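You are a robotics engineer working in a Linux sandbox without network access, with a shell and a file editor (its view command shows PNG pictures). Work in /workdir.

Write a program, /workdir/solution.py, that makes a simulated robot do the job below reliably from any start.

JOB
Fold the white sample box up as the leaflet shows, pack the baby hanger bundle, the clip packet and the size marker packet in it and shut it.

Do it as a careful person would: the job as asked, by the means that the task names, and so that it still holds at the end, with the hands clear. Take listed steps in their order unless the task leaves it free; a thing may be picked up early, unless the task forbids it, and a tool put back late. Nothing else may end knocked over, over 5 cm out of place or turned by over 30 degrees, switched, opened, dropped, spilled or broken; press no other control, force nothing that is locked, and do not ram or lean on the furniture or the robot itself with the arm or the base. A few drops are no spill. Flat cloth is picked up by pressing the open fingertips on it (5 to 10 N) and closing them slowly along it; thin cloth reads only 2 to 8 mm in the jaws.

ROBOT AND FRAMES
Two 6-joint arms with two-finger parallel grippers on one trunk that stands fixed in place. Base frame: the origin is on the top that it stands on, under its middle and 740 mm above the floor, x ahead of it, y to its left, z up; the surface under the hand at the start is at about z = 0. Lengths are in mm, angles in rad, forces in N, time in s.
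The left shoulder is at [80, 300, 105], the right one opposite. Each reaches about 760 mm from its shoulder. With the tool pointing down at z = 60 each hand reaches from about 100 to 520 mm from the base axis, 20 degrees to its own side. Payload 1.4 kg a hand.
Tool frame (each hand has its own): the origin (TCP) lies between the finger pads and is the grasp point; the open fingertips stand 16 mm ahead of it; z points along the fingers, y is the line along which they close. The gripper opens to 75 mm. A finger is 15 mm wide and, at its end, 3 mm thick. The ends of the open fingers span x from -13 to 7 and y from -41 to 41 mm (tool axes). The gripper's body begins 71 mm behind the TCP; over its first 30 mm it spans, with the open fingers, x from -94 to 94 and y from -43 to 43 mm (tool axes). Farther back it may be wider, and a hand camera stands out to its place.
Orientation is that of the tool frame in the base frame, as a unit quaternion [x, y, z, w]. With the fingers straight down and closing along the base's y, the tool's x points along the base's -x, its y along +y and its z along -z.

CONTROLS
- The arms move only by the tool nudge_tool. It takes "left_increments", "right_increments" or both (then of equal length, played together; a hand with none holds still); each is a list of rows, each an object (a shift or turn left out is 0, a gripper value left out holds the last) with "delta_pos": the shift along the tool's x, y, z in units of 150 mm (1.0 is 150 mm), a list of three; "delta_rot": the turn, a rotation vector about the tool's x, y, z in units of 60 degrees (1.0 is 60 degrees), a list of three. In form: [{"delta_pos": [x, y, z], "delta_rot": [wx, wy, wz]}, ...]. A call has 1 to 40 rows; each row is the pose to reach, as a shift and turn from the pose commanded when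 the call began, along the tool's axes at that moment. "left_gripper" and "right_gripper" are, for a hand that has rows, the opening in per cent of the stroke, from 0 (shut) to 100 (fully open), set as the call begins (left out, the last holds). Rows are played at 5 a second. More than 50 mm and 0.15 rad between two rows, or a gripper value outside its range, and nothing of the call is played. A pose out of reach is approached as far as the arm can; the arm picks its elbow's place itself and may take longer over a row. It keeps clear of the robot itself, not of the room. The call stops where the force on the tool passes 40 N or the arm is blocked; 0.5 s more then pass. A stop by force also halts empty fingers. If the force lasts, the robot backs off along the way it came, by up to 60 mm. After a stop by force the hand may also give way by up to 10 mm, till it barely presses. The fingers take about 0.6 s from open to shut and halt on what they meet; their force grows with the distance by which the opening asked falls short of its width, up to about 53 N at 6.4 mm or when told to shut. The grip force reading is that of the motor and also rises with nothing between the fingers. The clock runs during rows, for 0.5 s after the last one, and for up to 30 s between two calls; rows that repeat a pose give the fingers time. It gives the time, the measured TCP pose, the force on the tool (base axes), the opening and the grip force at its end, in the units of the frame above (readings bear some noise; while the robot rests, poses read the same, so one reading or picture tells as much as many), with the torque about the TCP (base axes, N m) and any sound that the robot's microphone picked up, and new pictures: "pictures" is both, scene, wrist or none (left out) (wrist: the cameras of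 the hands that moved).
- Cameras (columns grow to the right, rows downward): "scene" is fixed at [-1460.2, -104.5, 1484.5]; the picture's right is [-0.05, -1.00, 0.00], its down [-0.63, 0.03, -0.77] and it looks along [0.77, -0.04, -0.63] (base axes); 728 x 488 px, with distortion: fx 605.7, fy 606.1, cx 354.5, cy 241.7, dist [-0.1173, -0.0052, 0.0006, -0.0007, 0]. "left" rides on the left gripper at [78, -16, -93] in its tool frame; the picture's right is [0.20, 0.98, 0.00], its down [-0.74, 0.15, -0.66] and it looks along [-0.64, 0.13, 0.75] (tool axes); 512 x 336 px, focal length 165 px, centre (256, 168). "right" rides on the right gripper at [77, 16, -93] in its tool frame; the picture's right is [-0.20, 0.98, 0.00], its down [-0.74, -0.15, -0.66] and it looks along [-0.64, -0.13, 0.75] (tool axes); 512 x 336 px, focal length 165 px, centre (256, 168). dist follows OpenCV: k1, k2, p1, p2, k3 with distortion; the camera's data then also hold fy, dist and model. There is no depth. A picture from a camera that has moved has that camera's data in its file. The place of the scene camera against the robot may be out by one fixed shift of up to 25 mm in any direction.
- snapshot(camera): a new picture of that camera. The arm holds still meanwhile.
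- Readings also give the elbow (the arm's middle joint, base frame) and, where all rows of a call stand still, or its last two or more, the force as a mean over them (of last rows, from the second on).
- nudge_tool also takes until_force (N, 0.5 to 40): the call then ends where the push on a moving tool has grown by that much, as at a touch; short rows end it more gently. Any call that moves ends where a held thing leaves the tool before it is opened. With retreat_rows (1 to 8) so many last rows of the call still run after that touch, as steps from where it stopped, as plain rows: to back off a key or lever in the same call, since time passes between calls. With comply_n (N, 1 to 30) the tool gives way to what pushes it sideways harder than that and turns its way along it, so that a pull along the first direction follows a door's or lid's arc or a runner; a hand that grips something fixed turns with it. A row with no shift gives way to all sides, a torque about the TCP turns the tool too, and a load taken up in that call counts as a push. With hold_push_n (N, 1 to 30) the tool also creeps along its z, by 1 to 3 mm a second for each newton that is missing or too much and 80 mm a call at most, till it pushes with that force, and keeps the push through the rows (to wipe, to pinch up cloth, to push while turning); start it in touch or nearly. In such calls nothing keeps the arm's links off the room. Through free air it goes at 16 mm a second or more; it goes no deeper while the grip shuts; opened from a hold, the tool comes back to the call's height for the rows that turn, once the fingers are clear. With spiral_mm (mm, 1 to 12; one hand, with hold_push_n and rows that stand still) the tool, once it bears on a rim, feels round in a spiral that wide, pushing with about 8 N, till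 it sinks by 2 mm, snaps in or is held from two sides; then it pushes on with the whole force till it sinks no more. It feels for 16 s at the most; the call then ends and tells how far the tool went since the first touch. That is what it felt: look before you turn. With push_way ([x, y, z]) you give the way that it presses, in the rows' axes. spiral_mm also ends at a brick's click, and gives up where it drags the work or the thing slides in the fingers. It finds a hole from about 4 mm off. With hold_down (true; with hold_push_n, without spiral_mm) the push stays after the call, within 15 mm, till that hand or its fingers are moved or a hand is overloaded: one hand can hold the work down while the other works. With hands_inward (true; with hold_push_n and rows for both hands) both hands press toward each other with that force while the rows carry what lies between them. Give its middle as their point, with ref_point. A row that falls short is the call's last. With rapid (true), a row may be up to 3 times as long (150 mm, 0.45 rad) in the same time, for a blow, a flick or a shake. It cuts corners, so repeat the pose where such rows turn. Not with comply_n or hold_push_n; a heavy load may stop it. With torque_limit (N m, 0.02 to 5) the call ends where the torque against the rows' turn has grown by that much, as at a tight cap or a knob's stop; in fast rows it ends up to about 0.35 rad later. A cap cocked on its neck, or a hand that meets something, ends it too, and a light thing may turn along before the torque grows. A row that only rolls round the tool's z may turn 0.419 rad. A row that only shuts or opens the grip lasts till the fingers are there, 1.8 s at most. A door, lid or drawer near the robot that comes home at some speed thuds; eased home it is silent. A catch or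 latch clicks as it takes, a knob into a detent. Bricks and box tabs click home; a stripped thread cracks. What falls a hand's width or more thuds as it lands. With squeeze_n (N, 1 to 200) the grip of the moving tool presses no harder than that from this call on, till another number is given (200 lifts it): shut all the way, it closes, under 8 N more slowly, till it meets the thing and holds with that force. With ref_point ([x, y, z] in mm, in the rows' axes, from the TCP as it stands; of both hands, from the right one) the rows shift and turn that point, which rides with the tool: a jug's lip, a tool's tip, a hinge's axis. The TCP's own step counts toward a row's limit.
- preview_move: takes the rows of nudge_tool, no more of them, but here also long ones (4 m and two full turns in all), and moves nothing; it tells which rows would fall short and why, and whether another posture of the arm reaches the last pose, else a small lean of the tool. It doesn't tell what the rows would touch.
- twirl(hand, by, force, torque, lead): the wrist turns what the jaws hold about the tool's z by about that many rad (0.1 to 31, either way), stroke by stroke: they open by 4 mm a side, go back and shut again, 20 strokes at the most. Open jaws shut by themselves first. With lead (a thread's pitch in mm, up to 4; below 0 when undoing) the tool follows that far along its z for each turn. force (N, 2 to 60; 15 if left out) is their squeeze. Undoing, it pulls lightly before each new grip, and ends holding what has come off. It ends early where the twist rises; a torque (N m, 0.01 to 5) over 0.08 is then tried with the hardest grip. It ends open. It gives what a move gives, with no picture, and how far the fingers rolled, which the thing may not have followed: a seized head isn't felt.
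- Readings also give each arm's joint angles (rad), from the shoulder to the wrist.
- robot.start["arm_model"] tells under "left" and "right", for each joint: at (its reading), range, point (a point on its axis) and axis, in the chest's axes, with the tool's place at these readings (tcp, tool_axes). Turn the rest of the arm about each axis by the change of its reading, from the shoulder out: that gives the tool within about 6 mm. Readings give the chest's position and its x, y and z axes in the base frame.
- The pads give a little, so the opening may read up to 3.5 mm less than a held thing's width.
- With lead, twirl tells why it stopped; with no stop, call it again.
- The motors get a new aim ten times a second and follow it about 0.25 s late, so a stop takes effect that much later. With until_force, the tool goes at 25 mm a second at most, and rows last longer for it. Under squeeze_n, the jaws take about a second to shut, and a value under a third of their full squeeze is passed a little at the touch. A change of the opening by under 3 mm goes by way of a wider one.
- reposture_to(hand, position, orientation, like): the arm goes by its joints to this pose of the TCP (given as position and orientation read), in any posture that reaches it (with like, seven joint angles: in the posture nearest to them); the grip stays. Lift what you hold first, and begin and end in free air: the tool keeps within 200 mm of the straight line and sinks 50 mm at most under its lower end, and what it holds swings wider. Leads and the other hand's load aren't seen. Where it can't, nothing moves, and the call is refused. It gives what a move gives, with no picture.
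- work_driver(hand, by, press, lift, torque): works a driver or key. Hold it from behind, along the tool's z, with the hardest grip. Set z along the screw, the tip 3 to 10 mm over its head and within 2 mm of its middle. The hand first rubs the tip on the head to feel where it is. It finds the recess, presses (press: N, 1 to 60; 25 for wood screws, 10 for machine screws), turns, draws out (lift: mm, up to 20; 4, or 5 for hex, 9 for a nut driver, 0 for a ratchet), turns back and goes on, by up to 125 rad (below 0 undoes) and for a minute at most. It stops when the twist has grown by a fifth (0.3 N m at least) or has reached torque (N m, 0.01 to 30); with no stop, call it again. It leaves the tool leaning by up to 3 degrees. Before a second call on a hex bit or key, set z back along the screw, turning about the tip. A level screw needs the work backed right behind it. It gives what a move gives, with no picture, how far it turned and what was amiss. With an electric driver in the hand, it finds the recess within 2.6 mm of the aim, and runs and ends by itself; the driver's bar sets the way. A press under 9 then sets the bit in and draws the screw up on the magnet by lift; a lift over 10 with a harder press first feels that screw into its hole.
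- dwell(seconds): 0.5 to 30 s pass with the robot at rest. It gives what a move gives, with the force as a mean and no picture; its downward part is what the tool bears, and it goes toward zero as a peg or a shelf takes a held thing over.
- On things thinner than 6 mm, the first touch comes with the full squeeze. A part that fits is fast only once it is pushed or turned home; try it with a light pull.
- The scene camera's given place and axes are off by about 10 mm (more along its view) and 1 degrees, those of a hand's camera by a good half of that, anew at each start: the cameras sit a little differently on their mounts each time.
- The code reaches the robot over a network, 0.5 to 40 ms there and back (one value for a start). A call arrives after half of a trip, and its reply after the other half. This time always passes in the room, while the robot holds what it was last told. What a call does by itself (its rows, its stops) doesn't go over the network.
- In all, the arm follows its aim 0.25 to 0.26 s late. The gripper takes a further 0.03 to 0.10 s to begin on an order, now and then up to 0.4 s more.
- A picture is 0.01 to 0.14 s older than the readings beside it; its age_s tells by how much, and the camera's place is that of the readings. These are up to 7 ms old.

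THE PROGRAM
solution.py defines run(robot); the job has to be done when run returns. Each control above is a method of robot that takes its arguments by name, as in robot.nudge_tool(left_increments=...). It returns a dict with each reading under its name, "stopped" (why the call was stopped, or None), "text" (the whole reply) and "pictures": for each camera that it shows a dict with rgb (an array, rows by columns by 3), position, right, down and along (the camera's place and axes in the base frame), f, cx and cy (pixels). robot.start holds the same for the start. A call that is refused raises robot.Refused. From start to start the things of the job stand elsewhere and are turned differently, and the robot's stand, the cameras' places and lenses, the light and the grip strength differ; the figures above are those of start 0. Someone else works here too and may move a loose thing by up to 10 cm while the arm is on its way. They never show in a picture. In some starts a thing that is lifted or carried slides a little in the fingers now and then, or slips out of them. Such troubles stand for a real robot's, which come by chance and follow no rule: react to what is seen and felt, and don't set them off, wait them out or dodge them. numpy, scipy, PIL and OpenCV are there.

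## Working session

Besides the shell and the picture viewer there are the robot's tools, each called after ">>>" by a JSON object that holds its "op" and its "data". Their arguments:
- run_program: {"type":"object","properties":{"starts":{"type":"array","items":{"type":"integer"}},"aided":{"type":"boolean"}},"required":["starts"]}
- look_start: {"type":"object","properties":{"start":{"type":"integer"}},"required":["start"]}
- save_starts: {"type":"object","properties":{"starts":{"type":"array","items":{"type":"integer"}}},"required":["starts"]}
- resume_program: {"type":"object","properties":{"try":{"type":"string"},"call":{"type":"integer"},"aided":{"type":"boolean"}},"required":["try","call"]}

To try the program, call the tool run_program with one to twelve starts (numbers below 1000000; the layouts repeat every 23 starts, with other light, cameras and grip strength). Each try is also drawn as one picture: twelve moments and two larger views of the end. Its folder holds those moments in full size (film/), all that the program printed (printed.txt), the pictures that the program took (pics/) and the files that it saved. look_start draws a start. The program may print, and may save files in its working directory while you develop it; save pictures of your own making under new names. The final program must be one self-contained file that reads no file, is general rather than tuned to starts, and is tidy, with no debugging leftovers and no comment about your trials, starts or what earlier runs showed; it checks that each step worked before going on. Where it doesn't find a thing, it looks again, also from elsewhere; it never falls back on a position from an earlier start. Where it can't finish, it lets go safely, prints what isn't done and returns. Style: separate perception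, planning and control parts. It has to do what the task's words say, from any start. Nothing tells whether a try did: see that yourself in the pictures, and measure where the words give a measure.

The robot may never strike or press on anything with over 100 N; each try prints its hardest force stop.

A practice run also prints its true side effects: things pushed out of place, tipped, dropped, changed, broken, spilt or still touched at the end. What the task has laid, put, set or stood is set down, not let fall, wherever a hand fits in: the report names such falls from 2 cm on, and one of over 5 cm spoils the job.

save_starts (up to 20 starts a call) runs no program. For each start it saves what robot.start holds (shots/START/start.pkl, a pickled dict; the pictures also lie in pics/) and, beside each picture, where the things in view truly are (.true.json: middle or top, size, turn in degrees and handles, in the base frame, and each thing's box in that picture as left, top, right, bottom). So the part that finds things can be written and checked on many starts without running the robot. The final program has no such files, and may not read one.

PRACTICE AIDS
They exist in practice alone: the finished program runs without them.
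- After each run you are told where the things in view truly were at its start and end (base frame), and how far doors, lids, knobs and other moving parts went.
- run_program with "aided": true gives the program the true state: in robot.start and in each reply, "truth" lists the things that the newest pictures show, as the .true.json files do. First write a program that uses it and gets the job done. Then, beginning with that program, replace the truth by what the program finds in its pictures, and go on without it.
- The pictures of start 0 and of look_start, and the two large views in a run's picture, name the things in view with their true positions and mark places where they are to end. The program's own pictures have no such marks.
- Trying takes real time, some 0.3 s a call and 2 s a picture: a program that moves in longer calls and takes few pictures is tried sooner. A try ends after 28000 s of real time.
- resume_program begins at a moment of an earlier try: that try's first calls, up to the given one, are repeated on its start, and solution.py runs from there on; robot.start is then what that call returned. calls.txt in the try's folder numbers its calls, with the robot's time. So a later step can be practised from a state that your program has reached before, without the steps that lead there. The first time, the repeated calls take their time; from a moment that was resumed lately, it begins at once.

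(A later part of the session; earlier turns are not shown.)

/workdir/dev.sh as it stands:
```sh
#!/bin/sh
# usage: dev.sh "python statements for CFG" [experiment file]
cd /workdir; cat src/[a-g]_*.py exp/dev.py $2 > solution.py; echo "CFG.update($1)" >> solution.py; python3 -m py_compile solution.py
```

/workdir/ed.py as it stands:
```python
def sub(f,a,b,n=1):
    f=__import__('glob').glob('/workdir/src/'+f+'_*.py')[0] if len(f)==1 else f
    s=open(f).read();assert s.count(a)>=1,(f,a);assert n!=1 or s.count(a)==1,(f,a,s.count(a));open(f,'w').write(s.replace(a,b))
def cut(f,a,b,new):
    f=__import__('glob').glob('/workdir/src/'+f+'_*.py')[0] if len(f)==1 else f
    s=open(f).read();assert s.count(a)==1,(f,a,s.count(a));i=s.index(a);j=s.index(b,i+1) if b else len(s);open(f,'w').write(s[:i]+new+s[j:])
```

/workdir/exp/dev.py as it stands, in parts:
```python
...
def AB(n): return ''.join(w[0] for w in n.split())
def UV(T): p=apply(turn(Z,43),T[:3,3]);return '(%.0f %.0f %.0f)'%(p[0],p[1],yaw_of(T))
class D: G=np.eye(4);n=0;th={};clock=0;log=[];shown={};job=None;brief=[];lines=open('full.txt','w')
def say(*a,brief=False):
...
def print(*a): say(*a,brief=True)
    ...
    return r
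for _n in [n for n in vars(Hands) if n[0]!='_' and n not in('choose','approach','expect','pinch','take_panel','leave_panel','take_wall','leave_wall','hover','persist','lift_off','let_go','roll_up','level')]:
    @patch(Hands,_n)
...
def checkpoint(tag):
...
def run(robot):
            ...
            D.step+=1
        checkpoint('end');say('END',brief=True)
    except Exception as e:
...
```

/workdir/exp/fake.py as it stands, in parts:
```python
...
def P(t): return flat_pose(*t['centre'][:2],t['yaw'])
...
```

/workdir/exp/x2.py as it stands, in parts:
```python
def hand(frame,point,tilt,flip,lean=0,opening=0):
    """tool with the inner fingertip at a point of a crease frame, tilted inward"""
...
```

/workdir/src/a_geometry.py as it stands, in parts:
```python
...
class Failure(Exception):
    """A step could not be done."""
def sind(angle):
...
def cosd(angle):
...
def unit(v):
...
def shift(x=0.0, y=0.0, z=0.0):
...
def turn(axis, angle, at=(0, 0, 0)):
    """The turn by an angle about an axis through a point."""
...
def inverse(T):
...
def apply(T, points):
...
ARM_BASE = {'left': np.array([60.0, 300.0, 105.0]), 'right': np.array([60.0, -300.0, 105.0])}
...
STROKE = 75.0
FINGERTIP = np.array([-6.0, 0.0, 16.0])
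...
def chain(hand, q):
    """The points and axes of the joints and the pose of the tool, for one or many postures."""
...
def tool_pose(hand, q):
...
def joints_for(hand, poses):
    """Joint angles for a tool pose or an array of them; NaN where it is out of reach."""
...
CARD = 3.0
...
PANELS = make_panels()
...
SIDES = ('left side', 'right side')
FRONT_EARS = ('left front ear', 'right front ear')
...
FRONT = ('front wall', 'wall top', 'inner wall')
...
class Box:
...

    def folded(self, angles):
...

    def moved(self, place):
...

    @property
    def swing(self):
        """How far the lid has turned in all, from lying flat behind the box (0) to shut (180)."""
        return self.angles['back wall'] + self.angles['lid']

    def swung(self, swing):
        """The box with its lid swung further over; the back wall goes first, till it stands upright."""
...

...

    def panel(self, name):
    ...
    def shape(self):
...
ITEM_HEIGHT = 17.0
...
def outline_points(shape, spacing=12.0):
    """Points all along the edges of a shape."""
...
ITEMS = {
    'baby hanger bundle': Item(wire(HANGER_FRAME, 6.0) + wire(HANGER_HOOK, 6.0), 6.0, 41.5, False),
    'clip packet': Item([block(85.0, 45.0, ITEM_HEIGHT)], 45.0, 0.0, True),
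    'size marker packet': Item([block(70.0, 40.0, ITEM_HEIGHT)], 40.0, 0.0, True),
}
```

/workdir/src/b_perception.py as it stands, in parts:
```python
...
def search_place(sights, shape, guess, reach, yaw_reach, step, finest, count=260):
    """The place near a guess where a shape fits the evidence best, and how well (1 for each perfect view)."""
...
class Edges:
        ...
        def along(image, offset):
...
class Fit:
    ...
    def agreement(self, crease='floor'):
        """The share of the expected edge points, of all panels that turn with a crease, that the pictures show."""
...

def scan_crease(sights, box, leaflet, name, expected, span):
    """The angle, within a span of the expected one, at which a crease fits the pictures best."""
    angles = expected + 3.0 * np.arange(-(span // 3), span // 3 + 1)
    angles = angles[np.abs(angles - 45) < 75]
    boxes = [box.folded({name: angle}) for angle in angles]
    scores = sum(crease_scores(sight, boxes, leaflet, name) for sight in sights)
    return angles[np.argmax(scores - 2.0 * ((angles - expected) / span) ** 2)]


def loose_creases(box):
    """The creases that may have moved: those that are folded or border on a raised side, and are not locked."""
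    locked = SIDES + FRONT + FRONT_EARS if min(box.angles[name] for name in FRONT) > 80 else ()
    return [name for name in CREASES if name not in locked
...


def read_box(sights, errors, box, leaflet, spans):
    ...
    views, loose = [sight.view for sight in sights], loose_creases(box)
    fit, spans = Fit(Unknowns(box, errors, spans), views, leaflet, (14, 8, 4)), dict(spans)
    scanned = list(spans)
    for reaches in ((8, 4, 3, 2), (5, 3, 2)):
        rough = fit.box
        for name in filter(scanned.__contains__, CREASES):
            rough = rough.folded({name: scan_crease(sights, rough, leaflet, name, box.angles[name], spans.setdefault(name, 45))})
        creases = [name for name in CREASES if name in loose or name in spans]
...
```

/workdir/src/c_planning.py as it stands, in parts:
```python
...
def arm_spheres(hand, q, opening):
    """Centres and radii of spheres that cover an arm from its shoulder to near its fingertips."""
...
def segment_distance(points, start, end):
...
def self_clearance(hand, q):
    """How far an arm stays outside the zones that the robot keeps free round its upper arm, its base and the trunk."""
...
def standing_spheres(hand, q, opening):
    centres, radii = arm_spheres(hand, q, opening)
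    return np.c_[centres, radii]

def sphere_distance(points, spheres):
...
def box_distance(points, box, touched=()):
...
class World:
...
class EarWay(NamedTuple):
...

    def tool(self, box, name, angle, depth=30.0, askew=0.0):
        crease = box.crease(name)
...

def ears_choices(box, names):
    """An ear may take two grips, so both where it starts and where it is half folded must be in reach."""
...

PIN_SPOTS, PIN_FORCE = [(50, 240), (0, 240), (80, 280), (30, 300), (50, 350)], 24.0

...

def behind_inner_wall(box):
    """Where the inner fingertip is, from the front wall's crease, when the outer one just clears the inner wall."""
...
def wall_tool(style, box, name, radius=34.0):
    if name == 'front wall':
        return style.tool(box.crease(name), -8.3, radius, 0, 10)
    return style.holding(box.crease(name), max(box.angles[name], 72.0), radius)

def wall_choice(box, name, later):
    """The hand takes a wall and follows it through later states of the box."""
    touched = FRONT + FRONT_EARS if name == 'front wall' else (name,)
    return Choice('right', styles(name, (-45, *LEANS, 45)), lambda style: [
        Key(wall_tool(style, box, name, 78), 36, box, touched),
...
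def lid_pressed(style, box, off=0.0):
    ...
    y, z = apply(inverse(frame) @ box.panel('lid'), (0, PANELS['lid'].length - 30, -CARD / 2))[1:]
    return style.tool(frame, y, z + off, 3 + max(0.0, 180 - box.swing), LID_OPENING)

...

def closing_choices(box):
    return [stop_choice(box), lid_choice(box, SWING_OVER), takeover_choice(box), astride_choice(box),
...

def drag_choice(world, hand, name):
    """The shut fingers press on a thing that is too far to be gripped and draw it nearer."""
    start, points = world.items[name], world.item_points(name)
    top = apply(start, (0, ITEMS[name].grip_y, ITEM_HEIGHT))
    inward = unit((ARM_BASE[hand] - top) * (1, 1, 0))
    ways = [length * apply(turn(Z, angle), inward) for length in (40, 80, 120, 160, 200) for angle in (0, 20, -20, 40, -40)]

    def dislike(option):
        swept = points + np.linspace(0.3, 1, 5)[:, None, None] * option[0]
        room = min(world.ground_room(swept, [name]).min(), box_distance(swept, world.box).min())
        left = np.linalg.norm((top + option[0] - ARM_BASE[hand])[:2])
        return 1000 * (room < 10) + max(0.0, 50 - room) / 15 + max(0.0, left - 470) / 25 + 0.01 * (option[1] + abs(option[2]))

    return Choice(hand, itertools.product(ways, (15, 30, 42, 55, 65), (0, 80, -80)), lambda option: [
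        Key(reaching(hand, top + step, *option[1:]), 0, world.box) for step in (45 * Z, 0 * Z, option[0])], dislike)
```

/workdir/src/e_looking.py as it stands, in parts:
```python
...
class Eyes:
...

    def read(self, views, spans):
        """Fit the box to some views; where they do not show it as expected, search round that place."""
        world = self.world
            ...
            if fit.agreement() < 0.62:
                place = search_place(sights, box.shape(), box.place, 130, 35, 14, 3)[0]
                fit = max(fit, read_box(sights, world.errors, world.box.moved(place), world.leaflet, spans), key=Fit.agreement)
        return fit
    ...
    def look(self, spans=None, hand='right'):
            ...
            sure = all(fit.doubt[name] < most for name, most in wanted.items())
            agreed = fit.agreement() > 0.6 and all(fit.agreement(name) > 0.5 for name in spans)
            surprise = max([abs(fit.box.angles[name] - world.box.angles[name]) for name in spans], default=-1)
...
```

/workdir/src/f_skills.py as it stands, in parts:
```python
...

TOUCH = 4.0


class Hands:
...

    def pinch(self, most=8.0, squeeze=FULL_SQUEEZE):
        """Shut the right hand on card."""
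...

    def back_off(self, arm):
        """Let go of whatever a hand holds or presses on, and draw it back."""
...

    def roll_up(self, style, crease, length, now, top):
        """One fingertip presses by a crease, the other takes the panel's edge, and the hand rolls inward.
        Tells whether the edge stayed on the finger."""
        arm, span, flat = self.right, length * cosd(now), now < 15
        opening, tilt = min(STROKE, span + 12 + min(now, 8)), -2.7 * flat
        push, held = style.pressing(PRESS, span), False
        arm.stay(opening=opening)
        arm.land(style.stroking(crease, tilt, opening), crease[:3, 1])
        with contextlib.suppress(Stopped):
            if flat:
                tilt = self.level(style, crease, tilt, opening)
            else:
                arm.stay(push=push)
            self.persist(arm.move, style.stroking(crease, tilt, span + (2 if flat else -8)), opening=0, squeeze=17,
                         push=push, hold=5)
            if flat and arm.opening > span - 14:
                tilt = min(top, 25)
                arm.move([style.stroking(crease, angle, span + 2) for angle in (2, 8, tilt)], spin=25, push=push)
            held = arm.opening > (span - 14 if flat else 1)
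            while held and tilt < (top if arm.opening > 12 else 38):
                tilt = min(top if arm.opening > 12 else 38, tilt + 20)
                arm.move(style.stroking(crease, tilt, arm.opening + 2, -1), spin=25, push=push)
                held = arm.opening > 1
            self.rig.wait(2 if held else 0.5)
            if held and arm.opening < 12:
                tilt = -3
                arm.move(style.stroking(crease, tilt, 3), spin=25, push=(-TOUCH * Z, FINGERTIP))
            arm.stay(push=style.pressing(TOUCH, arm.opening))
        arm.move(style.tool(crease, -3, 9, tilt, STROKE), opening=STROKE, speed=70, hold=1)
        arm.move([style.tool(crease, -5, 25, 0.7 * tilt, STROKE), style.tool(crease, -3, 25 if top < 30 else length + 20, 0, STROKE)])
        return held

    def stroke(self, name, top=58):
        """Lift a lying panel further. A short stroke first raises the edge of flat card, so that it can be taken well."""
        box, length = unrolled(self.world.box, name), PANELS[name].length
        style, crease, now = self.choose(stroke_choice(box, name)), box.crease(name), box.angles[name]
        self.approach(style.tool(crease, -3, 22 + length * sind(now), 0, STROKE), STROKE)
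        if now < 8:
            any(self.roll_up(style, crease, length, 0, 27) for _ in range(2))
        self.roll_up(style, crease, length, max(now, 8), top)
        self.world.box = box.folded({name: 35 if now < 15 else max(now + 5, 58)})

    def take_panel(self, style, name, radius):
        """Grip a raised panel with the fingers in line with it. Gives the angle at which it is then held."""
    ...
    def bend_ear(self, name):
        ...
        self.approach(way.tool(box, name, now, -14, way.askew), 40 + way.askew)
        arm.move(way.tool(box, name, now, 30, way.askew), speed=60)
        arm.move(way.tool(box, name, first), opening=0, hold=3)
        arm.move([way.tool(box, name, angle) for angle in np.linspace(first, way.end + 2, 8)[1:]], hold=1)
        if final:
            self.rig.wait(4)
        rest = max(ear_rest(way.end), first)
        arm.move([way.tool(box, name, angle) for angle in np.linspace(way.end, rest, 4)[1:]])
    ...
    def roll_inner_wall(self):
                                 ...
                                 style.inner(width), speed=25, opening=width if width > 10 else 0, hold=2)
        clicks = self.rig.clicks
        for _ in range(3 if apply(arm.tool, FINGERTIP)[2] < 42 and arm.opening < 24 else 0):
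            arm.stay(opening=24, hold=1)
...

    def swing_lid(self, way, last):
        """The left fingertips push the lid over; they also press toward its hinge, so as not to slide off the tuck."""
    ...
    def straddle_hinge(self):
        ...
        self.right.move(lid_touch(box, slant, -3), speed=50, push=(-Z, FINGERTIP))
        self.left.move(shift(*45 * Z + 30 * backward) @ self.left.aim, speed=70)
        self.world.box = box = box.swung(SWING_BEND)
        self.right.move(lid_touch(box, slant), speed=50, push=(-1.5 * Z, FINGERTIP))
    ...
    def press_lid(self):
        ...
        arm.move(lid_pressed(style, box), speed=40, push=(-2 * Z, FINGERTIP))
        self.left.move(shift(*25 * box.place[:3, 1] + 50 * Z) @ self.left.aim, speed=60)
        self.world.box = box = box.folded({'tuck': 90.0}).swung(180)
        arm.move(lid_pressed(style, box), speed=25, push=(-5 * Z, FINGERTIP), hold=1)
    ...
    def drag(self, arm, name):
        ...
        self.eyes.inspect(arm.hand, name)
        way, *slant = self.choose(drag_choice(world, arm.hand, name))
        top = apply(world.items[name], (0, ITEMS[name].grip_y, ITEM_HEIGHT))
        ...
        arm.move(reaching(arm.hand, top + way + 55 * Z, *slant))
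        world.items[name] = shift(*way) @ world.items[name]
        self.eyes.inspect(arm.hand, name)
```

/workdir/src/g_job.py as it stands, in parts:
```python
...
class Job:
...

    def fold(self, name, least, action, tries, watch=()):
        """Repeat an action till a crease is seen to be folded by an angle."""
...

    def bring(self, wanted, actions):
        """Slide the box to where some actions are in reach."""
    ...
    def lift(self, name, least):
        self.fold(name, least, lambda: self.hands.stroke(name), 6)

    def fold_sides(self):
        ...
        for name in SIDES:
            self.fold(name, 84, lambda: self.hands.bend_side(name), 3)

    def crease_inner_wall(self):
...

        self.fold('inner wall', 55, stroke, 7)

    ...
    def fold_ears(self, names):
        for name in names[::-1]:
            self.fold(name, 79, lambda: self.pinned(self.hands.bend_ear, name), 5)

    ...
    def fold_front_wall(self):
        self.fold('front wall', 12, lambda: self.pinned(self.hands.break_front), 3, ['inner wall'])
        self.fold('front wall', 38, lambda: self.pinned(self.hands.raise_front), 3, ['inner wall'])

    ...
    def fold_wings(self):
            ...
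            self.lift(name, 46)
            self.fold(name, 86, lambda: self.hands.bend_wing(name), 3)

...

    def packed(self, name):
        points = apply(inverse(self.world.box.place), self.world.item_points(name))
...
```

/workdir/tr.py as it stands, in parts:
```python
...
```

```bash
cd /workdir; cat > v/e.py <<'E'
from ed import *
# perception
sub('b','''def scan_crease(sights, box, leaflet, name, expected, span):
    """The angle, within a span of the expected one, at which a crease fits the pictures best."""
''','''def scan_crease(sights, box, leaflet, name, expected, span):
    """The angle, within a span of the expected one, at which a crease fits the pictures best. With no span the
    crease was not meant to move, and another angle has to fit much better."""
    span, reluctance = (span, 2.0) if span else (45, 16.0)
''')
sub('b','scores - 2.0 * ((angles','scores - reluctance * ((angles')
sub('b','''leaflet, (14, 8, 4)), dict(spans)
    scanned = list(spans)
''','''leaflet, (14, 8, 4)), dict(spans)
    scanned = list(spans)
''')
sub('b','spans.setdefault(name, 45)','spans.setdefault(name, 0)')
sub('e','fit.agreement(name) > 0.5 for','fit.agreement(name) > 0.42 for')
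sub('e','''    def read(self, views, spans):
        """Fit the box to some views; where they do not show it as expected, search round that place."""''','''    def read(self, views, spans):
        """Fit the box to some views; where they do not show it as expected, search round that place."""''')
sub('e','''                place = search_place(sights, box.shape(), box.place, 130, 35, 14, 3)[0]
''','''                place = search_place(sights, box.shape(), box.place, *((130, 35, 14) if len(views) < 4 else (240, 60, 18)), 3)[0]
''')
# planning
sub('c','''    centres, radii = arm_spheres(hand, q, opening)
    return np.c_[centres, radii]''','''    """Spheres round an arm that stands still; the robot also keeps the other arm away from between its fingers."""
    centres, radii = arm_spheres(hand, q, opening)
    return np.vstack([np.r_[tool_pose(hand, q)[:3, 3], 38.0], np.c_[centres, radii]])''')
cut('c','    def tool(self, box, name, angle, depth=30.0','def ears_choices','''    def style(self, box, name, depth):
        up = np.sign(box.crease(name)[2, 0])
        return Style(up * (27 - depth), up * self.lean, self.flip)

    def slant_outward(self, box, name):
        """Whether the fingers' slanted edges point away from the ear's crease."""
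        crease = box.crease(name)
        return self.style(box, name, 0).holding(crease, 0, 30)[:3, 0] @ crease[:3, 1] < 0

    def tool(self, box, name, angle, depth=28.0, askew=0.0):
        radius = 32 if self.slant_outward(box, name) else 46
        return self.style(box, name, depth).holding(box.crease(name), angle, radius, askew)


def ear_rest(most):
    return 0.63 * most - 10


def ear_choice(box, name):
    """A hand that stands upright meets the side before the ear is far enough over."""
    now, touched = box.angles[name], (name, PANELS[name].parent)
    ends = [end for end in (EAR_OVER, 125, 110, 95, 80) if ear_rest(end) > now + 10 or end == EAR_OVER]
    ways = [EarWay(*each) for each in itertools.product((48, 62, 76, 90, 105), (0, 1), (0, 12, 24), ends)]
    ways = [way for way in ways if way.end < 115 or way.lean < (100 if way.end < EAR_OVER or way.slant_outward(box, name) else 85)]
    return Choice('right', ways, lambda way: [
        Key(way.tool(box, name, now, -12, way.askew), 50, box, touched),
        Key(way.tool(box, name, now, 28, way.askew), 50, box, touched),
        *[Key(way.tool(box, name, angle), 3, box, touched) for angle in np.linspace(now + way.askew, way.end + 2, 5)[1:]],
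        Key(way.tool(box, name, max(ear_rest(way.end), now + way.askew), -12), 20, box, touched)],
        lambda way: (0.02 * (abs(way.lean - 70) + way.askew + EAR_OVER - way.end) + 0.5 * (way.end < EAR_OVER)
                     + (1.0 + 3 * (now > 68)) * (way.end == EAR_OVER and way.lean > 85)))


''')
cut('c','PIN_SPOTS, PIN_FORCE','def behind_inner_wall','''PIN_FORCE = 24.0


def pin_choice(box):
    """The left hand presses on the flat lid, so that the box stays where it is; well away from the right hand."""
    def keys(option):
        tool = reaching('left', apply(box.place, (*option[0], CARD)), option[1])
        return [Key(shift(z=30) @ tool, 0, box), Key(tool, 0, box, (), (-PIN_FORCE * Z, FINGERTIP))]

    def dislike(option):
        (x, y), pitch = option
        return 0.005 * pitch + 0.002 * abs(x) + 0.004 * abs(y - (310 if box.locked else 240))

    spots = itertools.product((0, 45, 85), (290, 310, 345) if box.locked else (185, 215, 240, 280, 310))
    return Choice('left', itertools.product(spots, (0, 15, 25, 35)), keys, dislike)


''')
sub('a','''    def swung(self''','''    @property
    def locked(self):
        """Whether the inner wall is rolled over, so that it holds the front wall, its ears and the sides."""
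        return self.angles['front wall'] > 78 and sum(self.angles[name] for name in FRONT) > 250

    def swung(self''')
sub('b',"if min(box.angles[name] for name in FRONT) > 80 else ()","if box.locked else ()")
cut('c','def drag_choice(',None,'''def drag_choice(world, hand, name):
    """The shut fingers draw a thing nearer that is too far to be gripped: by its far edge, or else by its top."""
    start, points, item = world.items[name], world.item_points(name), ITEMS[name]
    inward, half = unit((ARM_BASE[hand] - start[:3, 3]) * (1, 1, 0)), np.abs(outline_points(item.shape)).max(0)
    holds = [(apply(start, (0, item.grip_y, ITEM_HEIGHT)), inward)]
    holds += [(apply(start, side * (half + 12) + 8 * Z), -start[:3, :3] @ side) for side in (X, -X, Y, -Y)
              if item.solid and inward @ start[:3, :3] @ side < -0.5]
    drags = [(point, length * apply(turn(Z, angle), way)) for point, way in holds
             for length in (50, 90, 130, 170) for angle in (0, 25, -25)]

    def dislike(option):
        (point, way), pitch, roll = option
        swept = points + np.linspace(0.3, 1, 5)[:, None, None] * way
        room = min(world.ground_room(swept, [name]).min(), box_distance(swept, world.box).min())
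        left = np.linalg.norm((start[:3, 3] + way - ARM_BASE[hand])[:2])
        return (1000 * (room < 10) + max(0.0, 50 - room) / 15 + max(0.0, left - 470) / 25 + 0.01 * (pitch + abs(roll) / 2)
                + 4 * (point[2] == ITEM_HEIGHT) * (1 + (pitch > 40 and roll != 0)))

    return Choice(hand, itertools.product(drags, (20, 32, 44, 52, 60), (0, 60, -60, 95, -95)), lambda option: [
        Key(reaching(hand, option[0][0] + step, *option[1:]), 0, world.box) for step in (45 * Z, 0 * Z, option[0][1])], dislike)
''')
sub('c','return style.tool(frame, y, z + off, 3 + max','return style.tool(frame, y, z + off, 1 + max')
sub('c','def closing_choices','''def tuck_inside(box):
    """Whether the edge of the tuck is behind the front wall and below its top."""
    y, z = apply(inverse(box.place) @ box.panel('tuck'), (0, PANELS['tuck'].length, 0))[1:]
    return y > -93 and z < 60 and box.swing > SWING_BENT


def closing_choices''')
# skills
cut('f','    def pinch(','    def back_off','''    def pinch(self):
        """Shut the right hand on card."""
        self.right.stay(opening=0, hold=3)
        if not 0.8 < self.right.opening < 8:
            raise Failure('the jaws did not shut on the card')

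''')
cut('f','    def roll_up(','    def take_panel','''    def roll_up(self, style, crease, length, now, top):
        """One fingertip presses by a crease, the other takes the panel's edge, and the hand rolls inward.
        Tells whether the edge stayed on the finger. On flat card the jaws close no further than is needed for that,
        or they would drag the box along."""
        arm, span, flat = self.right, length * cosd(now), now < 15
        opening, tilt = min(STROKE, span + 12 + min(now, 8)), -2.7 * flat
        asked = span - (10 if top <= FIRST_STROKE else 18) if flat else 0.0
        push, held = style.pressing(PRESS, span), False
        arm.stay(opening=opening)
        arm.land(style.stroking(crease, tilt, opening), crease[:3, 1])
        with contextlib.suppress(Stopped):
            if flat:
                tilt = self.level(style, crease, tilt, opening)
            else:
                arm.stay(push=push)
            self.persist(arm.move, style.stroking(crease, tilt, span + (2 if flat else -8)), opening=asked, squeeze=17,
                         push=push, hold=5)
            if flat and arm.opening > asked + 1.5:
                tilt = FIRST_STROKE
                arm.move([style.stroking(crease, angle, span + 2) for angle in (2, 8, tilt)], spin=25, push=push)
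            held = arm.opening > asked + 1.2
            while held and tilt < (top if arm.opening > 12 else 38):
                tilt = min(top if arm.opening > 12 else 38, tilt + 20)
                arm.move(style.stroking(crease, tilt, arm.opening + 2, -1), spin=25, push=push)
                held = arm.opening > asked + 1.2
            if held:
                self.rig.wait(2)
            if held and arm.opening < 12:
                tilt = -3
                arm.move(style.stroking(crease, tilt, 3), spin=25, push=(-TOUCH * Z, FINGERTIP))
            arm.stay(push=style.pressing(TOUCH, arm.opening))
        if not held:
            arm.move(style.tool(crease, -3, 10, tilt, arm.opening), speed=70, hold=1)
        arm.move(style.tool(crease, -3, 9, tilt, STROKE), opening=STROKE, speed=70, hold=1)
        above = 25 if top <= FIRST_STROKE else length + 20
        arm.move([style.tool(crease, -5, 25, 0.7 * tilt, STROKE), style.tool(crease, -3, above, 0, STROKE)])
        return held

    def stroke(self, name):
        """Lift a lying panel further. A short stroke first raises the edge of flat card, so that it can be taken well."""
        box, length = unrolled(self.world.box, name), PANELS[name].length
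        style, crease, now = self.choose(stroke_choice(box, name)), box.crease(name), box.angles[name]
        self.approach(style.tool(crease, -3, 22 + length * sind(now), 0, STROKE), STROKE)
        raised = now >= 7 or any(self.roll_up(style, crease, length, 0, FIRST_STROKE) for _ in range(3))
        held = raised and self.roll_up(style, crease, length, max(now, 8), LAST_STROKE)
        self.world.box = box.folded({name: now + 6 if not held else 35 if now < 15 else max(now + 5, 58)})

''')
sub('f','TOUCH = 4.0\n','TOUCH = 4.0\nFIRST_STROKE, LAST_STROKE = 25.0, 58.0\n')
sub('f','''        arm.move(way.tool(box, name, now, 30, way.askew), speed=60)
        arm.move(way.tool(box, name, first), opening=0, hold=3)
''','''        arm.move(way.tool(box, name, now, 28, way.askew), speed=60)
        arm.move(way.tool(box, name, first), opening=0, hold=1)
        self.pinch()
''')
sub('f','''            self.rig.wait(4)
''','''            self.rig.wait(9 if now > 68 else 5)
''')
cut('f','''        clicks = self.rig.clicks
''','    def swing_lid','''        rolled = apply(arm.tool, FINGERTIP)[2] < 42 and arm.opening < 24
        self.rig.clicks = 0
        if rolled:
            self.press_wall_top(style)
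        arm.stay(opening=40, hold=2)
        arm.move(shift(z=65) @ arm.aim)
        latched = dict.fromkeys(FRONT + FRONT_EARS + SIDES, 89.5)
        self.expect(latched if self.rig.clicks else {'front wall': 55, 'wall top': 25, 'inner wall': 75})

    def press_wall_top(self, style):
        """With the double wall between the jaws, press on it till both tabs have clicked home and its creases have set."""
        arm, box = self.right, self.world.box
        for _ in range(5):
            arm.stay(opening=24, hold=1)
            arm.move([straddling(style, box, 24, 25, 0.2), straddling(style, box, 24, 27, 1)], speed=60)
            self.persist(arm.move, straddling(style, box, 10, 25, 1), opening=0, squeeze=10, hold=8)
            self.persist(arm.move, straddling(style, box, 10, 18, 1), hold=1)
            for push, hold in ((18, 3), (26, 3), (32, 18)):
                self.persist(arm.stay, push=(-push * Z, PALM), hold=hold)
            self.persist(arm.stay, opening=10.2, squeeze=10, push=(-32 * Z, PALM), hold=6)
            if self.rig.clicks >= 2:
                self.persist(arm.stay, push=(-32 * Z, PALM), hold=38)
            self.persist(arm.move, shift(z=9) @ arm.aim, hold=1)
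            if self.rig.clicks >= 2:
                break

    def slide(self, goal):
        """Slide the box by one of its sides toward a place, as far as one grip will take it."""
        arm, box = self.right, self.world.box
        self.rest(self.left)
        name, style, route = plan_carry(self.world, box, box_route(self.world, box, goal))
        self.approach(wall_tool(style, box, name, 84), 36 + max(0.0, 72 - box.angles[name]))
        arm.move(wall_tool(style, box, name), speed=60)
        self.pinch()
        arm.move([wall_tool(style, box.moved(place), name) for place in route], speed=70, spin=20, hold=1)
        self.world.box = box.moved(route[-1])
        arm.stay(opening=28, hold=1)
        arm.move(wall_tool(style, self.world.box, name, 86))

''')
sub('c','''    if name == 'front wall':
        return style.tool(box.crease(name), -8.3, radius, 0, 10)
''','')
sub('c','''    touched = FRONT + FRONT_EARS if name == 'front wall' else (name,)
    return Choice('right', styles(name, (-45''','''    touched = (name,)
    return Choice('right', styles(name, (-45''')
sub('f','''        self.left.move(shift(*45 * Z + 30 * backward) @ self.left.aim, speed=70)
''','''        if box_distance(apply(self.left.tool, FINGERTIP), box) < 25:
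            self.left.move(shift(*45 * Z + 30 * backward) @ self.left.aim, speed=70)
''')
sub('f','''        self.left.move(shift(*25 * box.place[:3, 1] + 50 * Z) @ self.left.aim, speed=60)
''','''        if box_distance(apply(self.left.tool, FINGERTIP), box) < 25:
            self.left.move(shift(*25 * box.place[:3, 1] + 50 * Z) @ self.left.aim, speed=60)
''')
cut('f','''        way, *slant = self.choose(drag_choice''','''        world.items[name] = shift(*way)''','''        (point, way), *slant = self.choose(drag_choice(world, arm.hand, name))
        arm.travel(reaching(arm.hand, point + 45 * Z, *slant), 0)
        arm.move(reaching(arm.hand, point, *slant), speed=50, push=(-3 * Z, FINGERTIP), hold=1)
        arm.move([reaching(arm.hand, point + share * way, *slant) for share in (0.5, 1)], speed=50,
                 push=(1.5 * unit(way) - 6 * Z, FINGERTIP))
        arm.move(reaching(arm.hand, point + way + 55 * Z, *slant))
''')
# job
cut('g','    def fold(self','    def bring','''    def fold(self, name, wanted, action, tries, watch=(), slack=0):
        """Repeat an action till a crease is seen to be folded by an angle; after some tries a little less will do."""
        def check():
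            self.eyes.look(dict.fromkeys(watch, 20) | {name: 60})

        with contextlib.suppress(Failure):
            self.until(lambda: self.angle(name) >= wanted, action, check, 2)
        self.until(lambda: self.angle(name) >= wanted - slack, action, check, tries - 2)

''')
sub('g',"self.hands.stroke(name), 6)","self.hands.stroke(name), 8, slack=4)")
sub('g',"self.hands.bend_side(name), 3)","self.hands.bend_side(name), 4, slack=2)")
sub('g',"stroke, 7)","stroke, 9, slack=2)")
sub('g',"self.fold(name, 79, lambda: self.pinned(self.hands.bend_ear, name), 5)","self.fold(name, 79, lambda: self.pinned(self.hands.bend_ear, name), 6, slack=4)")
sub('g',"self.hands.break_front), 3, ['inner wall'])","self.hands.break_front), 4, ['inner wall'])")
sub('g',"self.hands.raise_front), 3, ['inner wall'])","self.hands.raise_front), 4, ['inner wall'], slack=4)")
sub('g',"self.hands.bend_wing(name), 3)","self.hands.bend_wing(name), 4, slack=2)")
cut('g','    def packed(',None,'''    def packed(self, name, slack):
        """Whether a thing lies on the floor of the box, where it leaves room for the wings and the tuck."""
        x, y = apply(inverse(self.world.box.place), self.world.item_points(name))[:, :2].T
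        return np.abs(x).max() < 104 + slack and y.min() > -79 - slack and y.max() < 87 + slack

    def pack(self):
        for name in ITEMS:
            def move():
                self.move_item(name, [self.world.box.place @ shift(z=CARD) @ place for place in PACKED[name]])

            self.until(lambda: self.packed(name, 7), move, lambda: None, 8)
            with contextlib.suppress(Failure):
                self.until(lambda: self.packed(name, 0), move, lambda: None, 1)
            self.until(lambda: self.packed(name, 7), move, lambda: None, 4)

    def tuck_lid_in(self):
        hands, eyes = self.hands, self.eyes
        if self.world.box.swing > SWING_REST + 20:
            hands.let_go()
            eyes.look({'back wall': 60, 'lid': 45, 'tuck': 45})
        self.bring(CLOSING_PLACE, closing_choices)
        if self.world.box.swing < SWING_OVER:
            hands.push_lid()
            eyes.look({'lid': 12})
        holding = hands.straddle_hinge()
        eyes.look({'lid': 12})
        hands.tuck_in(holding)

    def shut(self):
        world, spans = self.world, {'lid': 21, 'tuck': 54}
        self.until(lambda: tuck_inside(world.box), self.tuck_lid_in, lambda: self.eyes.look(spans), 4)
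        self.hands.press_lid()
        self.eyes.look({'lid': 21})
        self.until(lambda: world.box.swing > 173, self.hands.press_lid, lambda: self.eyes.look({'lid': 21}), 2)

    def withdraw(self):
        self.hands.let_go()
        for arm in self.rig.arms.values():
            with contextlib.suppress(Failure):
                self.hands.rest(arm)


def run(robot):
    job = Job(Rig(robot, World()))
    steps = job.steps()
    for index, (_, step) in enumerate(steps):
        try:
            step()
        except Failure as trouble:
            print(f'Gave up, as {trouble}. Not done: {", ".join(what for what, _ in steps[index:])}.')
            break
    job.withdraw()
''')
sub('exp/dev.py',"checkpoint('end');say('END',brief=True)","checkpoint('end');job.withdraw() if D.step>12 else 0;say('END',{AB(n):round(t['now']) for n,t in D.th.items() if 'now' in t} if D.step>12 else '',brief=True)")
sub('exp/dev.py',"'roll_up','level')","'roll_up','level','hold_lid')")
E
python3 v/e.py; ./dev.sh "last=12"; cat all.sh; sed -n 1,80p exp/fake.py | cut -c1-220
```

```text
#!/bin/sh
export OPENBLAS_NUM_THREADS=1
echo $* | tr ' ' '\n' | xargs -P2 -I{} sh -c 'python3 exp/fake.py {} blind > v/o{}.txt 2>&1'
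for k in $*; do echo "$k: $(grep -v '^[0-9]* END' v/o$k.txt | cut -c1-110 | tail -4 | tr '\n' '|') high: $(grep -a -B3 'choice \([4-9]\|[0-9][0-9][0-9]*\)\.' v/fake$k/full.txt | grep -a '>\|choice' | grep -av '> pin\|> rest' | awk '/>/{a=$3" "$4" "$5} /choice/{if ($3>=4) printf "%s:%s; ",a,$3}')"; done
# kinematic stand-in robot with rendered pictures: python3 exp/fake.py START [blind]
import sys,os,traceback,copy;sys.path.insert(0,'/workdir')
k=int(sys.argv[1]);blind='blind' in sys.argv;os.makedirs(f'/workdir/v/fake{k}',exist_ok=True);os.chdir(f'/workdir/v/fake{k}')
import solution as S,numpy as np,cv2
from solution import *
from tr import truth,start
print=S._print
def P(t): return flat_pose(*t['centre'][:2],t['yaw'])
class Fake:
    class Refused(Exception): pass
    def __init__(s):
        s.start=dict(start(k));t=truth(k);s.r={a:b for a,b in s.start.items() if a!='pictures'};s.r['stopped']=None;s.r['text']=''
        s.box=Box(P(t['white sample box']));s.leaflet=P(t['leaflet']) if 'leaflet' in t else work_place(500,260,-43);s.items={n:P(t[n]) for n in ITEMS}
        rg=np.random.default_rng(k);s.err={h:USUAL_ERRORS+rg.uniform(-1.8,1.8,18)*ERROR_SPREAD*(not blind) for h in HANDS};s.mount={};s.cmd={}
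        for h in HANDS:
            s.cmd[h]=s.T(h);p=s.start['pictures'][h];s.mount[h]=inverse(s.T(h))@pose(Rotation.from_matrix(np.stack([p['right'],p['down'],p['along']],1)).as_matrix(),p['position'])
    def T(s,h): return pose(Rotation.from_quat(s.r[h+'_orientation']).as_matrix(),s.r[h+'_position'])
    def out(s):
        if S.D.job and (S.D.step>0 or S.CFG['resume']): w=S.D.job.world;s.box=w.box;s.items|=w.items
        tr=[dict(name='white sample box',centre=s.box.place[:3,3],yaw=yaw_of(s.box.place),tilt=0)]+[dict(name=n,now=a) for n,a in s.box.angles.items()]+[dict(name=n,centre=T[:3,3],yaw=yaw_of(T)) for n,T in (s.items|{'lea
        return dict(s.r,truth=tr)
    def snapshot(s,camera):
        o=s.out();p=dict(s.start['pictures'][camera])
        if camera in HANDS and not blind:
            G=s.T(camera)@s.mount[camera];p.update(position=G[:3,3],right=G[:3,0],down=G[:3,1],along=G[:3,2])
            q=joints_for(camera,s.T(camera));E=s.err[camera];C=base_error(camera,E)@tool_pose(camera,q+joint_errors(camera,q,E))@s.mount[camera]@small_motion(E[6:12])
            g=np.stack(np.meshgrid(np.arange(512),np.arange(336)),-1).reshape(-1,2);rays=unit(np.c_[(g-(255.5,167.5))/p['f'],np.ones(len(g))])@C[:3,:3].T
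            d=np.where(rays[:,2]<0,-C[2,3]/rays[:,2],1e5);im=np.where((d<1500)[:,None],(72,90,104),(60,55,45)).astype(float)
            col={'baby hanger bundle':(150,75,102),'clip packet':(70,125,80),'size marker packet':(190,110,56)}
            for sh,c in [(placed_shape(s.box.place,s.box.shape()),(205,200,182)),(placed_shape(s.leaflet,LEAFLET),(205,200,182))]+[(placed_shape(T,ITEMS[n].shape),col[n]) for n,T in s.items.items()]:
                for f,sl in sh:
                    pts=apply(f,sl.outline);m=pts.mean(0)-C[:3,3];r=np.linalg.norm(pts-pts.mean(0),axis=1).max()+10;al=rays@m;ix=np.flatnonzero(m@m-al**2<r*r)
                    e=sl.depth(f,C[:3,3],rays[ix]);hit=e<d[ix];ix=ix[hit];d[ix]=e[hit]
                    z=apply(inverse(f),C[:3,3]+rays[ix]*e[hit,None])[:,2];im[ix]=np.array(c)*np.where((np.abs(z)<1.49)&isinstance(sl,Panel),.55,.85+.15*abs(f[2,2]))[:,None]
            p['rgb']=cv2.GaussianBlur(im.reshape(336,512,3),(0,0),.8).astype(np.uint8)
        return dict(o,pictures={camera:p})
    def dwell(s,seconds): s.r['clock']+=seconds;return s.out()
    def nudge_tool(s,**a):
        names=[f.name for f in traceback.extract_stack()];s.r['text']=''
        for h in HANDS:
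            if h+'_increments' in a:
                L=T0=s.cmd[h];rows=a[h+'_increments'];assert len(rows)<=40;s.r['clock']+=len(rows)*.2+.5;worst=(99,99)
                for w in rows:
                    T=T0@pose(Rotation.from_rotvec(np.array(w['delta_rot'])*np.pi/3).as_matrix(),np.array(w['delta_pos'])*150);d,an=gap(L,T);assert d<50 and an<8.59,(d,an);L=T
                    q=joints_for(h,T);worst=np.minimum(worst,(joint_margin(q),self_clearance(h,q)))
                if worst[0]<.05 or worst[1]<-3: S.say('LIMIT',h,worst,[n for n in names if n in vars(Hands) or n in vars(Eyes)],brief=True)
                s.cmd[h]=T;A=S.D.job.rig.arms[h];T=tool_pose(h,A.goal-joint_errors(h,A.goal,A.errors))
                s.r[h+'_position']=T[:3,3];s.r[h+'_orientation']=Rotation.from_matrix(T[:3,:3]).as_quat()
                if h+'_gripper' in a:
                    g=a[h+'_gripper']*.75
                    if g==0: g=52 if 'stroke' in names or 'break_front' in names else {'b':6,'c':45,'s':40}[Fake.held[0]] if 'transfer' in names else 3
                    if 'lift_edge' in names and g<50: g=54
                    s.r[h+'_grip_width']=g
                    if g==10.2: s.r['text']='heard: click, click'
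        return s.out()
@patch(Hands,'transfer')
def _(old,s,arm,name,*a): Fake.held=name;old(s,arm,name,*a)
@patch(Hands,'roll_inner_wall')
def _(old,s): old(s);s.expect({n:89.5 for n in FRONT+FRONT_EARS+SIDES})
f=Fake()
if blind:
    def survey(s):
        w=s.world;w.box,w.leaflet,w.items=f.box,f.leaflet,dict(f.items)
        for h in HANDS: s.arms[h].travel(pan_posture(h,-75 if h=='right' else 0))
    Eyes.survey=survey;Eyes.spot=lambda *a:True;Eyes.look=Eyes.glance=Eyes.check=Eyes.inspect=lambda *a,**k:None
    S.table_share=lambda sights,p:(apply(turn(Z,43),p)[...,1]>-240).mean(-1)
if 'survey' in sys.argv:
    w=World();e=Eyes(Rig(f,w)) if 0 else None
S.run(f)
```

```bash
cd /workdir; cat > v/e.py <<'E'
from ed import *
sub('g','''        self.bring(CLOSING_PLACE, closing_choices)
        if self''','''        if self.world.box.swing < 100:
            self.bring(CLOSING_PLACE, closing_choices)
        if self''')
sub('exp/fake.py',"if 'lift_edge' in names and g<50: g=54","if 'roll_up' in names and a.get('squeeze_n')==17: g=54")
E
python3 v/e.py; ./dev.sh "last=12"; time ./all.sh 0 1 2 3 4 5 6 7
```

```text
0: 225 LIMIT left [ 58.5 -27.4] ['slide', 'rest', 'lift_off']|226 LIMIT left [ 54.  -26.9] ['slide', 'rest', 'lift_off']|227 LIMIT left [ 8.2 -6.4] ['slide', 'rest']|530 sim 974 real 86 cpu 84 mem 147| high: :2000.0; :19.2; bend_ear right front:6.9; raise_front  :13.2; raise_front  :6.8; transfer right baby:6.8; transfer right baby:1000.4; transfer right baby:1000.4; 
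1: 532 sim 983 real 95 cpu 93 mem 143| high: :2000.0; :1000.4; :2000.0; :2000.0; :2000.0; 
2: 132 LIMIT left [ 54.5 -13.3] ['let_go', 'back_off']|133 LIMIT left [ 54.5 -13.3] ['let_go', 'back_off']|134 LIMIT left [ 54.8 -12.9] ['let_go', 'back_off']|542 sim 1003 real 107 cpu 104 mem 180| high: :14.9; bend_ear right front:49.2; bend_ear right front:44.6; bend_ear right front:21.3; bend_ear right front:39.2; bend_ear left front:7.7; bend_ear left front:4.1; bend_ear left front:23.0; break_front  :12.7; raise_front  :11.9; roll_inner_wall  :27.1; roll_inner_wall  :2000.0; roll_inner_wall  :2000.0; roll_inner_wall  :2000.0; roll_inner_wall  :19.1; roll_inner_wall  :10.7; 
3: 532 sim 982 real 81 cpu 81 mem 153| high: :2000.0; :1000.4; :2000.0; :6.6; transfer right baby:6.6; transfer right baby:2000.0; transfer right baby:2000.0; 
4: 544 sim 1014 real 134 cpu 129 mem 180| high: :18.1; bend_ear right front:71.6; bend_ear right front:43.4; bend_ear left front:39.1; bend_ear left front:6.8; bend_ear left front:27.3; break_front  :15.2; raise_front  :13.3; roll_inner_wall  :31.7; roll_inner_wall  :2000.0; roll_inner_wall  :8.2; transfer right size:8.2; transfer right size:27.6; transfer right size:21.2; transfer right size:1000.4; transfer right size:28.6; transfer right size:1000.4; transfer right size:2000.0; transfer right size:2000.0; 
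5: 444 trying again, as the jaws did not shut on the card|446 trying again, as 8 tries did not do it|446 FAIL step 3 Failure('7 tries did not do it') [('crease_inner_wall', 2747), ('fold', 2677), ('until', 2668)|446 sim 601 real 191 cpu 177 mem 100| high: 
6: 553 sim 1024 real 126 cpu 115 mem 139| high: :2000.0; :9.1; transfer right size:9.1; transfer right size:42.0; transfer right size:33.6; transfer right size:8.3; transfer right size:8.3; 
7: 444 trying again, as the jaws did not shut on the card|446 trying again, as 8 tries did not do it|446 FAIL step 3 Failure('7 tries did not do it') [('crease_inner_wall', 2747), ('fold', 2677), ('until', 2668)|446 sim 599 real 156 cpu 151 mem 100| high: 
real	9m5.700s
user	15m32.737s
sys	0m4.129s
```

```bash
cd /workdir; sed -i "s/g=52 if 'stroke' in names or 'break_front' in names/g=52 if 'roll_up' in names or 'break_front' in names/" exp/fake.py; for k in 2 0; do grep -a '==\| > \|choice\|l:pin' v/fake$k/full.txt | grep -av '> rest' | awk '/== 3/{f=1} /== 7/{f=0} f' | cut -c1-130 | head -14; done; grep -a -B3 -A3 '^22[0-7] ' v/fake0/full.txt | cut -c1-130 | grep -a 'l:\|>\|choice'; grep -a -B1 -A3 '> pin' v/fake0/full.txt | grep -a 'choice\|l:pin' | tail -5 | cut -c1-130
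```

```text
86 == 3 crease the inner wall t145
86  > stroke inner wall
86    choice 0.3 Style(along=0, lean=0, flip=0)
107  > stroke inner wall
107    choice 0.3 Style(along=0, lean=0, flip=0)
119 == 4 fold the front ears in t196
119  > pin
119    choice 14.9 ((85, 215), 35)
121   l:pin:2266 tip[85 215 -5] e[0 0 0]0d F[0 0 0] g3.0 
122   l:pin:2267 tip[85 215 3] e[0 0 0]0d F[0 0 0] g3.0 
122  > bend_ear right front ear
122    choice 49.2 EarWay(lean=90, flip=0, askew=24, end=95)
130  > pin
130  > bend_ear right front ear
95 == 3 crease the inner wall t168
95  > stroke inner wall
95    choice 1.1 Style(along=0, lean=10, flip=0)
116  > stroke inner wall
116    choice 1.1 Style(along=0, lean=10, flip=0)
128 == 4 fold the front ears in t218
128  > pin
128    choice 19.2 ((85, 240), 35)
130   l:pin:2266 tip[85 240 -5] e[0 0 0]0d F[-1 1 -1] g3.0 
131   l:pin:2267 tip[85 240 3] e[0 0 0]0d F[-1 1 -1] g3.0 
131  > bend_ear right front ear
131    choice 2.2 EarWay(lean=90, flip=0, askew=0, end=95)
139  > pin
139  > bend_ear right front ear
224   r:roll_inner_wall:2447 tip[35 -88 28] e[0 0 0]0d F[0 1 -1] g40.0 
225   r:roll_inner_wall:2448 tip[35 -88 93] e[0 0 0]0d F[0 1 -1] g40.0 
225  > slide (546 -47 43)
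225  > rest left
226   l:lift_off:2248 tip[85 240 3] e[0 0 0]0d F[-1 1 -1] g3.0  fw=90 wt=90 iw=90 ls=90 lfe=90 rs=90 rfe=90
227   l:lift_off:2250 tip[85 240 38] e[0 0 0]0d F[-1 1 -1] g3.0 
228   l:travel:2008 tip[676 406 127] e[0 0 0]0d F[-1 1 -1] g75.0 
229   r:travel:2008 tip[-112 0 85] e[0 0 0]0d F[0 1 -1] g36.0 
234    choice 0.2 ((45, 310), 15)
236   l:pin:2266 tip[45 310 -5] e[0 0 0]0d F[-1 1 -1] g3.0 
245    choice 0.2 EarWay(lean=76, flip=0, askew=0, end=150.0)
254    choice 2.3 EarWay(lean=105, flip=1, askew=0, end=95)
262    choice 0.1 EarWay(lean=76, flip=0, askew=0, end=150.0)
```

```bash
cd /workdir; cat v/h.py - > v/t.py <<'E'
for k in (2,0):
    w,ck=CK('/workdir/v/fake%d'%k,122 if k==2 else 131);print(UV(w.box.place),ck['tag'])
    c=pin_choice(w.box);why(c,w,2)
    q=ck['arms']['left']['read'];P=chain('left',q)[0];print('left',np.degrees(q).round(),P[2:].round())
    c=ear_choice(w.box,'right front ear');why(c,w,1)
    i=(c.key_costs(w).sum(1)+c.dislikes).argmin();q=joints_for('right',c.tools[i,2]);ce,ra=arm_spheres('right',q,3);d=sphere_distance(ce,w.bodies['left'])-ra;print(d.argmin(),len(d),d.min(),ce[d.argmin()],np.linalg.norm(w.bodies['left'][:,:3]-ce[d.argmin()],axis=1).argmin())
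for f in ('059_start2','059_start20','059_start5','059_start8'):
    cks=[pickle.load(open(x,'rb')) for x in sorted(glob.glob('/workdir/runs/%s/ck/*'%f))];c=[c for c in cks if c['tag']=='bend_ear'][0];q=c['arms']['left']['read'];P=chain('left',q)[0]
    qc=joints_for('left',c['arms']['left']['command']);Pc=chain('left',qc)[0]
    print(f,UV(c['world']['box'][0]),np.degrees(q).round(),np.degrees(qc).round(),'trunk',segment_distance(np.zeros(2),Pc[2:4,:2],Pc[3:5,:2]).round(),Pc[2:5,2].round(),'own',self_clearance('left',qc).round(),os.popen("grep -c 'short by' /workdir/runs/%s/full.txt"%f).read().strip())
E
OPENBLAS_NUM_THREADS=1 python3 v/t.py; grep -h 'short by' runs/059_*/full.txt | cut -c1-200 | head -8
```

```text
(486 -68 74) bend_ear
((85, 215), 35) cost [7.4 7.1] margin [51. 55.]
    q [-83.  38.  77.  30.   0.   0.] clear [0, 4] own [-12. -12.]
((85, 185), 35) cost [7.3 7.1] margin [46. 51.]
    q [-80.  41.  72.  32.  -0.   0.] clear [-9, -8] own [2. 2.]
left [-83.  40.  81.  24.  -1.  -0.] [[  83.  113.  308.]
 [ 113. -126.  234.]
 [ 118. -169.  174.]
 [ 118. -169.  174.]]
EarWay(lean=90, flip=0, askew=24, end=95) cost [7.2 7.  6.6 6.4 6.4 6.5 6.6] margin [ 8. 17. 20. 22. 25. 13. 12.]
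    q [-2. 37. 64. 80. -4. 38.] clear [-12, -11, -9, -9, -8, -9, -9] own [153. 174. 187. 196. 185. 165. 175.]
53 54 10.354406157761098 [ 107.8 -305.2  149.7] 25
(478 -157 54) bend_ear
((85, 240), 35) cost [9.2 9.6] margin [56. 60.]
    q [-86.  35.  81.  28.  -0.   0.] clear [13, 5] own [-26. -26.]
((85, 215), 35) cost [ 7.3 12.5] margin [49. 54.]
    q [-84.  39.  75.  31.   0.   0.] clear [10, -2] own [-16. -16.]
left [-86.  37.  85.  22.  -1.  -0.] [[  73.  121.  316.]
 [  91. -117.  235.]
 [  94. -160.  174.]
 [  94. -160.  174.]]
EarWay(lean=90, flip=0, askew=0, end=95) cost [0.  0.  0.  0.  0.  0.1 0. ] margin [12. 20. 22. 24. 26. 12. 16.]
    q [-19.  32.  73.  76.  -4.  17.] clear [15, 16, 17, 16, 14, 9, 15] own [125. 142. 173. 185. 165. 141. 175.]
53 54 37.24801032791902 [ 102.1 -317.6  151.2] 25
059_start2 (457 -69 42) [-76.  39.  75.  54.  -1.   0.] [-76.  47.  78.  58.  -0.   1.] trunk [133. 214.] [286. 195. 120.] own 25.0 3
059_start20 (498 -83 44) [-75.  55.  49.  66.  -0.   3.] [-75.  61.  52.  70.  -0.   3.] trunk [136. 261.] [233. 193. 119.] own 28.0 0
059_start5 (513 -110 46) [-81.  36.  84.  21.   1.  -4.] [-81.  41.  86.  31.   1.  -4.] trunk [107. 175.] [304. 204. 135.] own -1.0 4
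540   !! right hand out of reach, approached as far as the arm can: row 5 (row 5: the arm would meet the other arm; short by 6.0 mm and 0.105 rad)
543   !! right hand out of reach, approached as far as the arm can: row 2 (row 2: the arm would meet the other arm; short by 6.0 mm and 0.0 rad)
544   !! right hand out of reach, approached as far as the arm can: row 1 (row 1: the arm would meet the other arm; short by 12.0 mm and 0.0 rad)
339   !! left hand out of reach, approached as far as the arm can: row 20 (row 20: the arm would meet the robot's body; short by 4.0 mm and 0.0 rad)
511   !! left hand out of reach, approached as far as the arm can: row 5 (row 5: the arm would meet the robot's body; short by 15.0 mm and 0.052 rad)
520   !! left hand out of reach, approached as far as the arm can: row 4 (row 4: the arm would meet the robot's body; short by 4.0 mm and 0.017 rad)
529   !! left hand out of reach, approached as far as the arm can: row 4 (row 4: the arm would meet the robot's body; short by 12.0 mm and 0.035 rad)
408   !! left hand out of reach, approached as far as the arm can: row 20 (row 20: the arm would meet the robot's body; short by 15.0 mm and 0.035 rad)Traceback (most recent call last):
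  File "/workdir/v/t.py", line 29, in <module>
    cks=[pickle.load(open(x,'rb')) for x in sorted(glob.glob('/workdir/runs/%s/ck/*'%f))];c=[c for c in cks if c['tag']=='bend_ear'][0];q=c['arms']['left']['read'];P=chain('left',q)[0]
                                                                                            ~~~~~~~~~~~~~~~~~~~~~~~~~~~~~~~~~~~~~~~~^^^
IndexError: list index out of range
```

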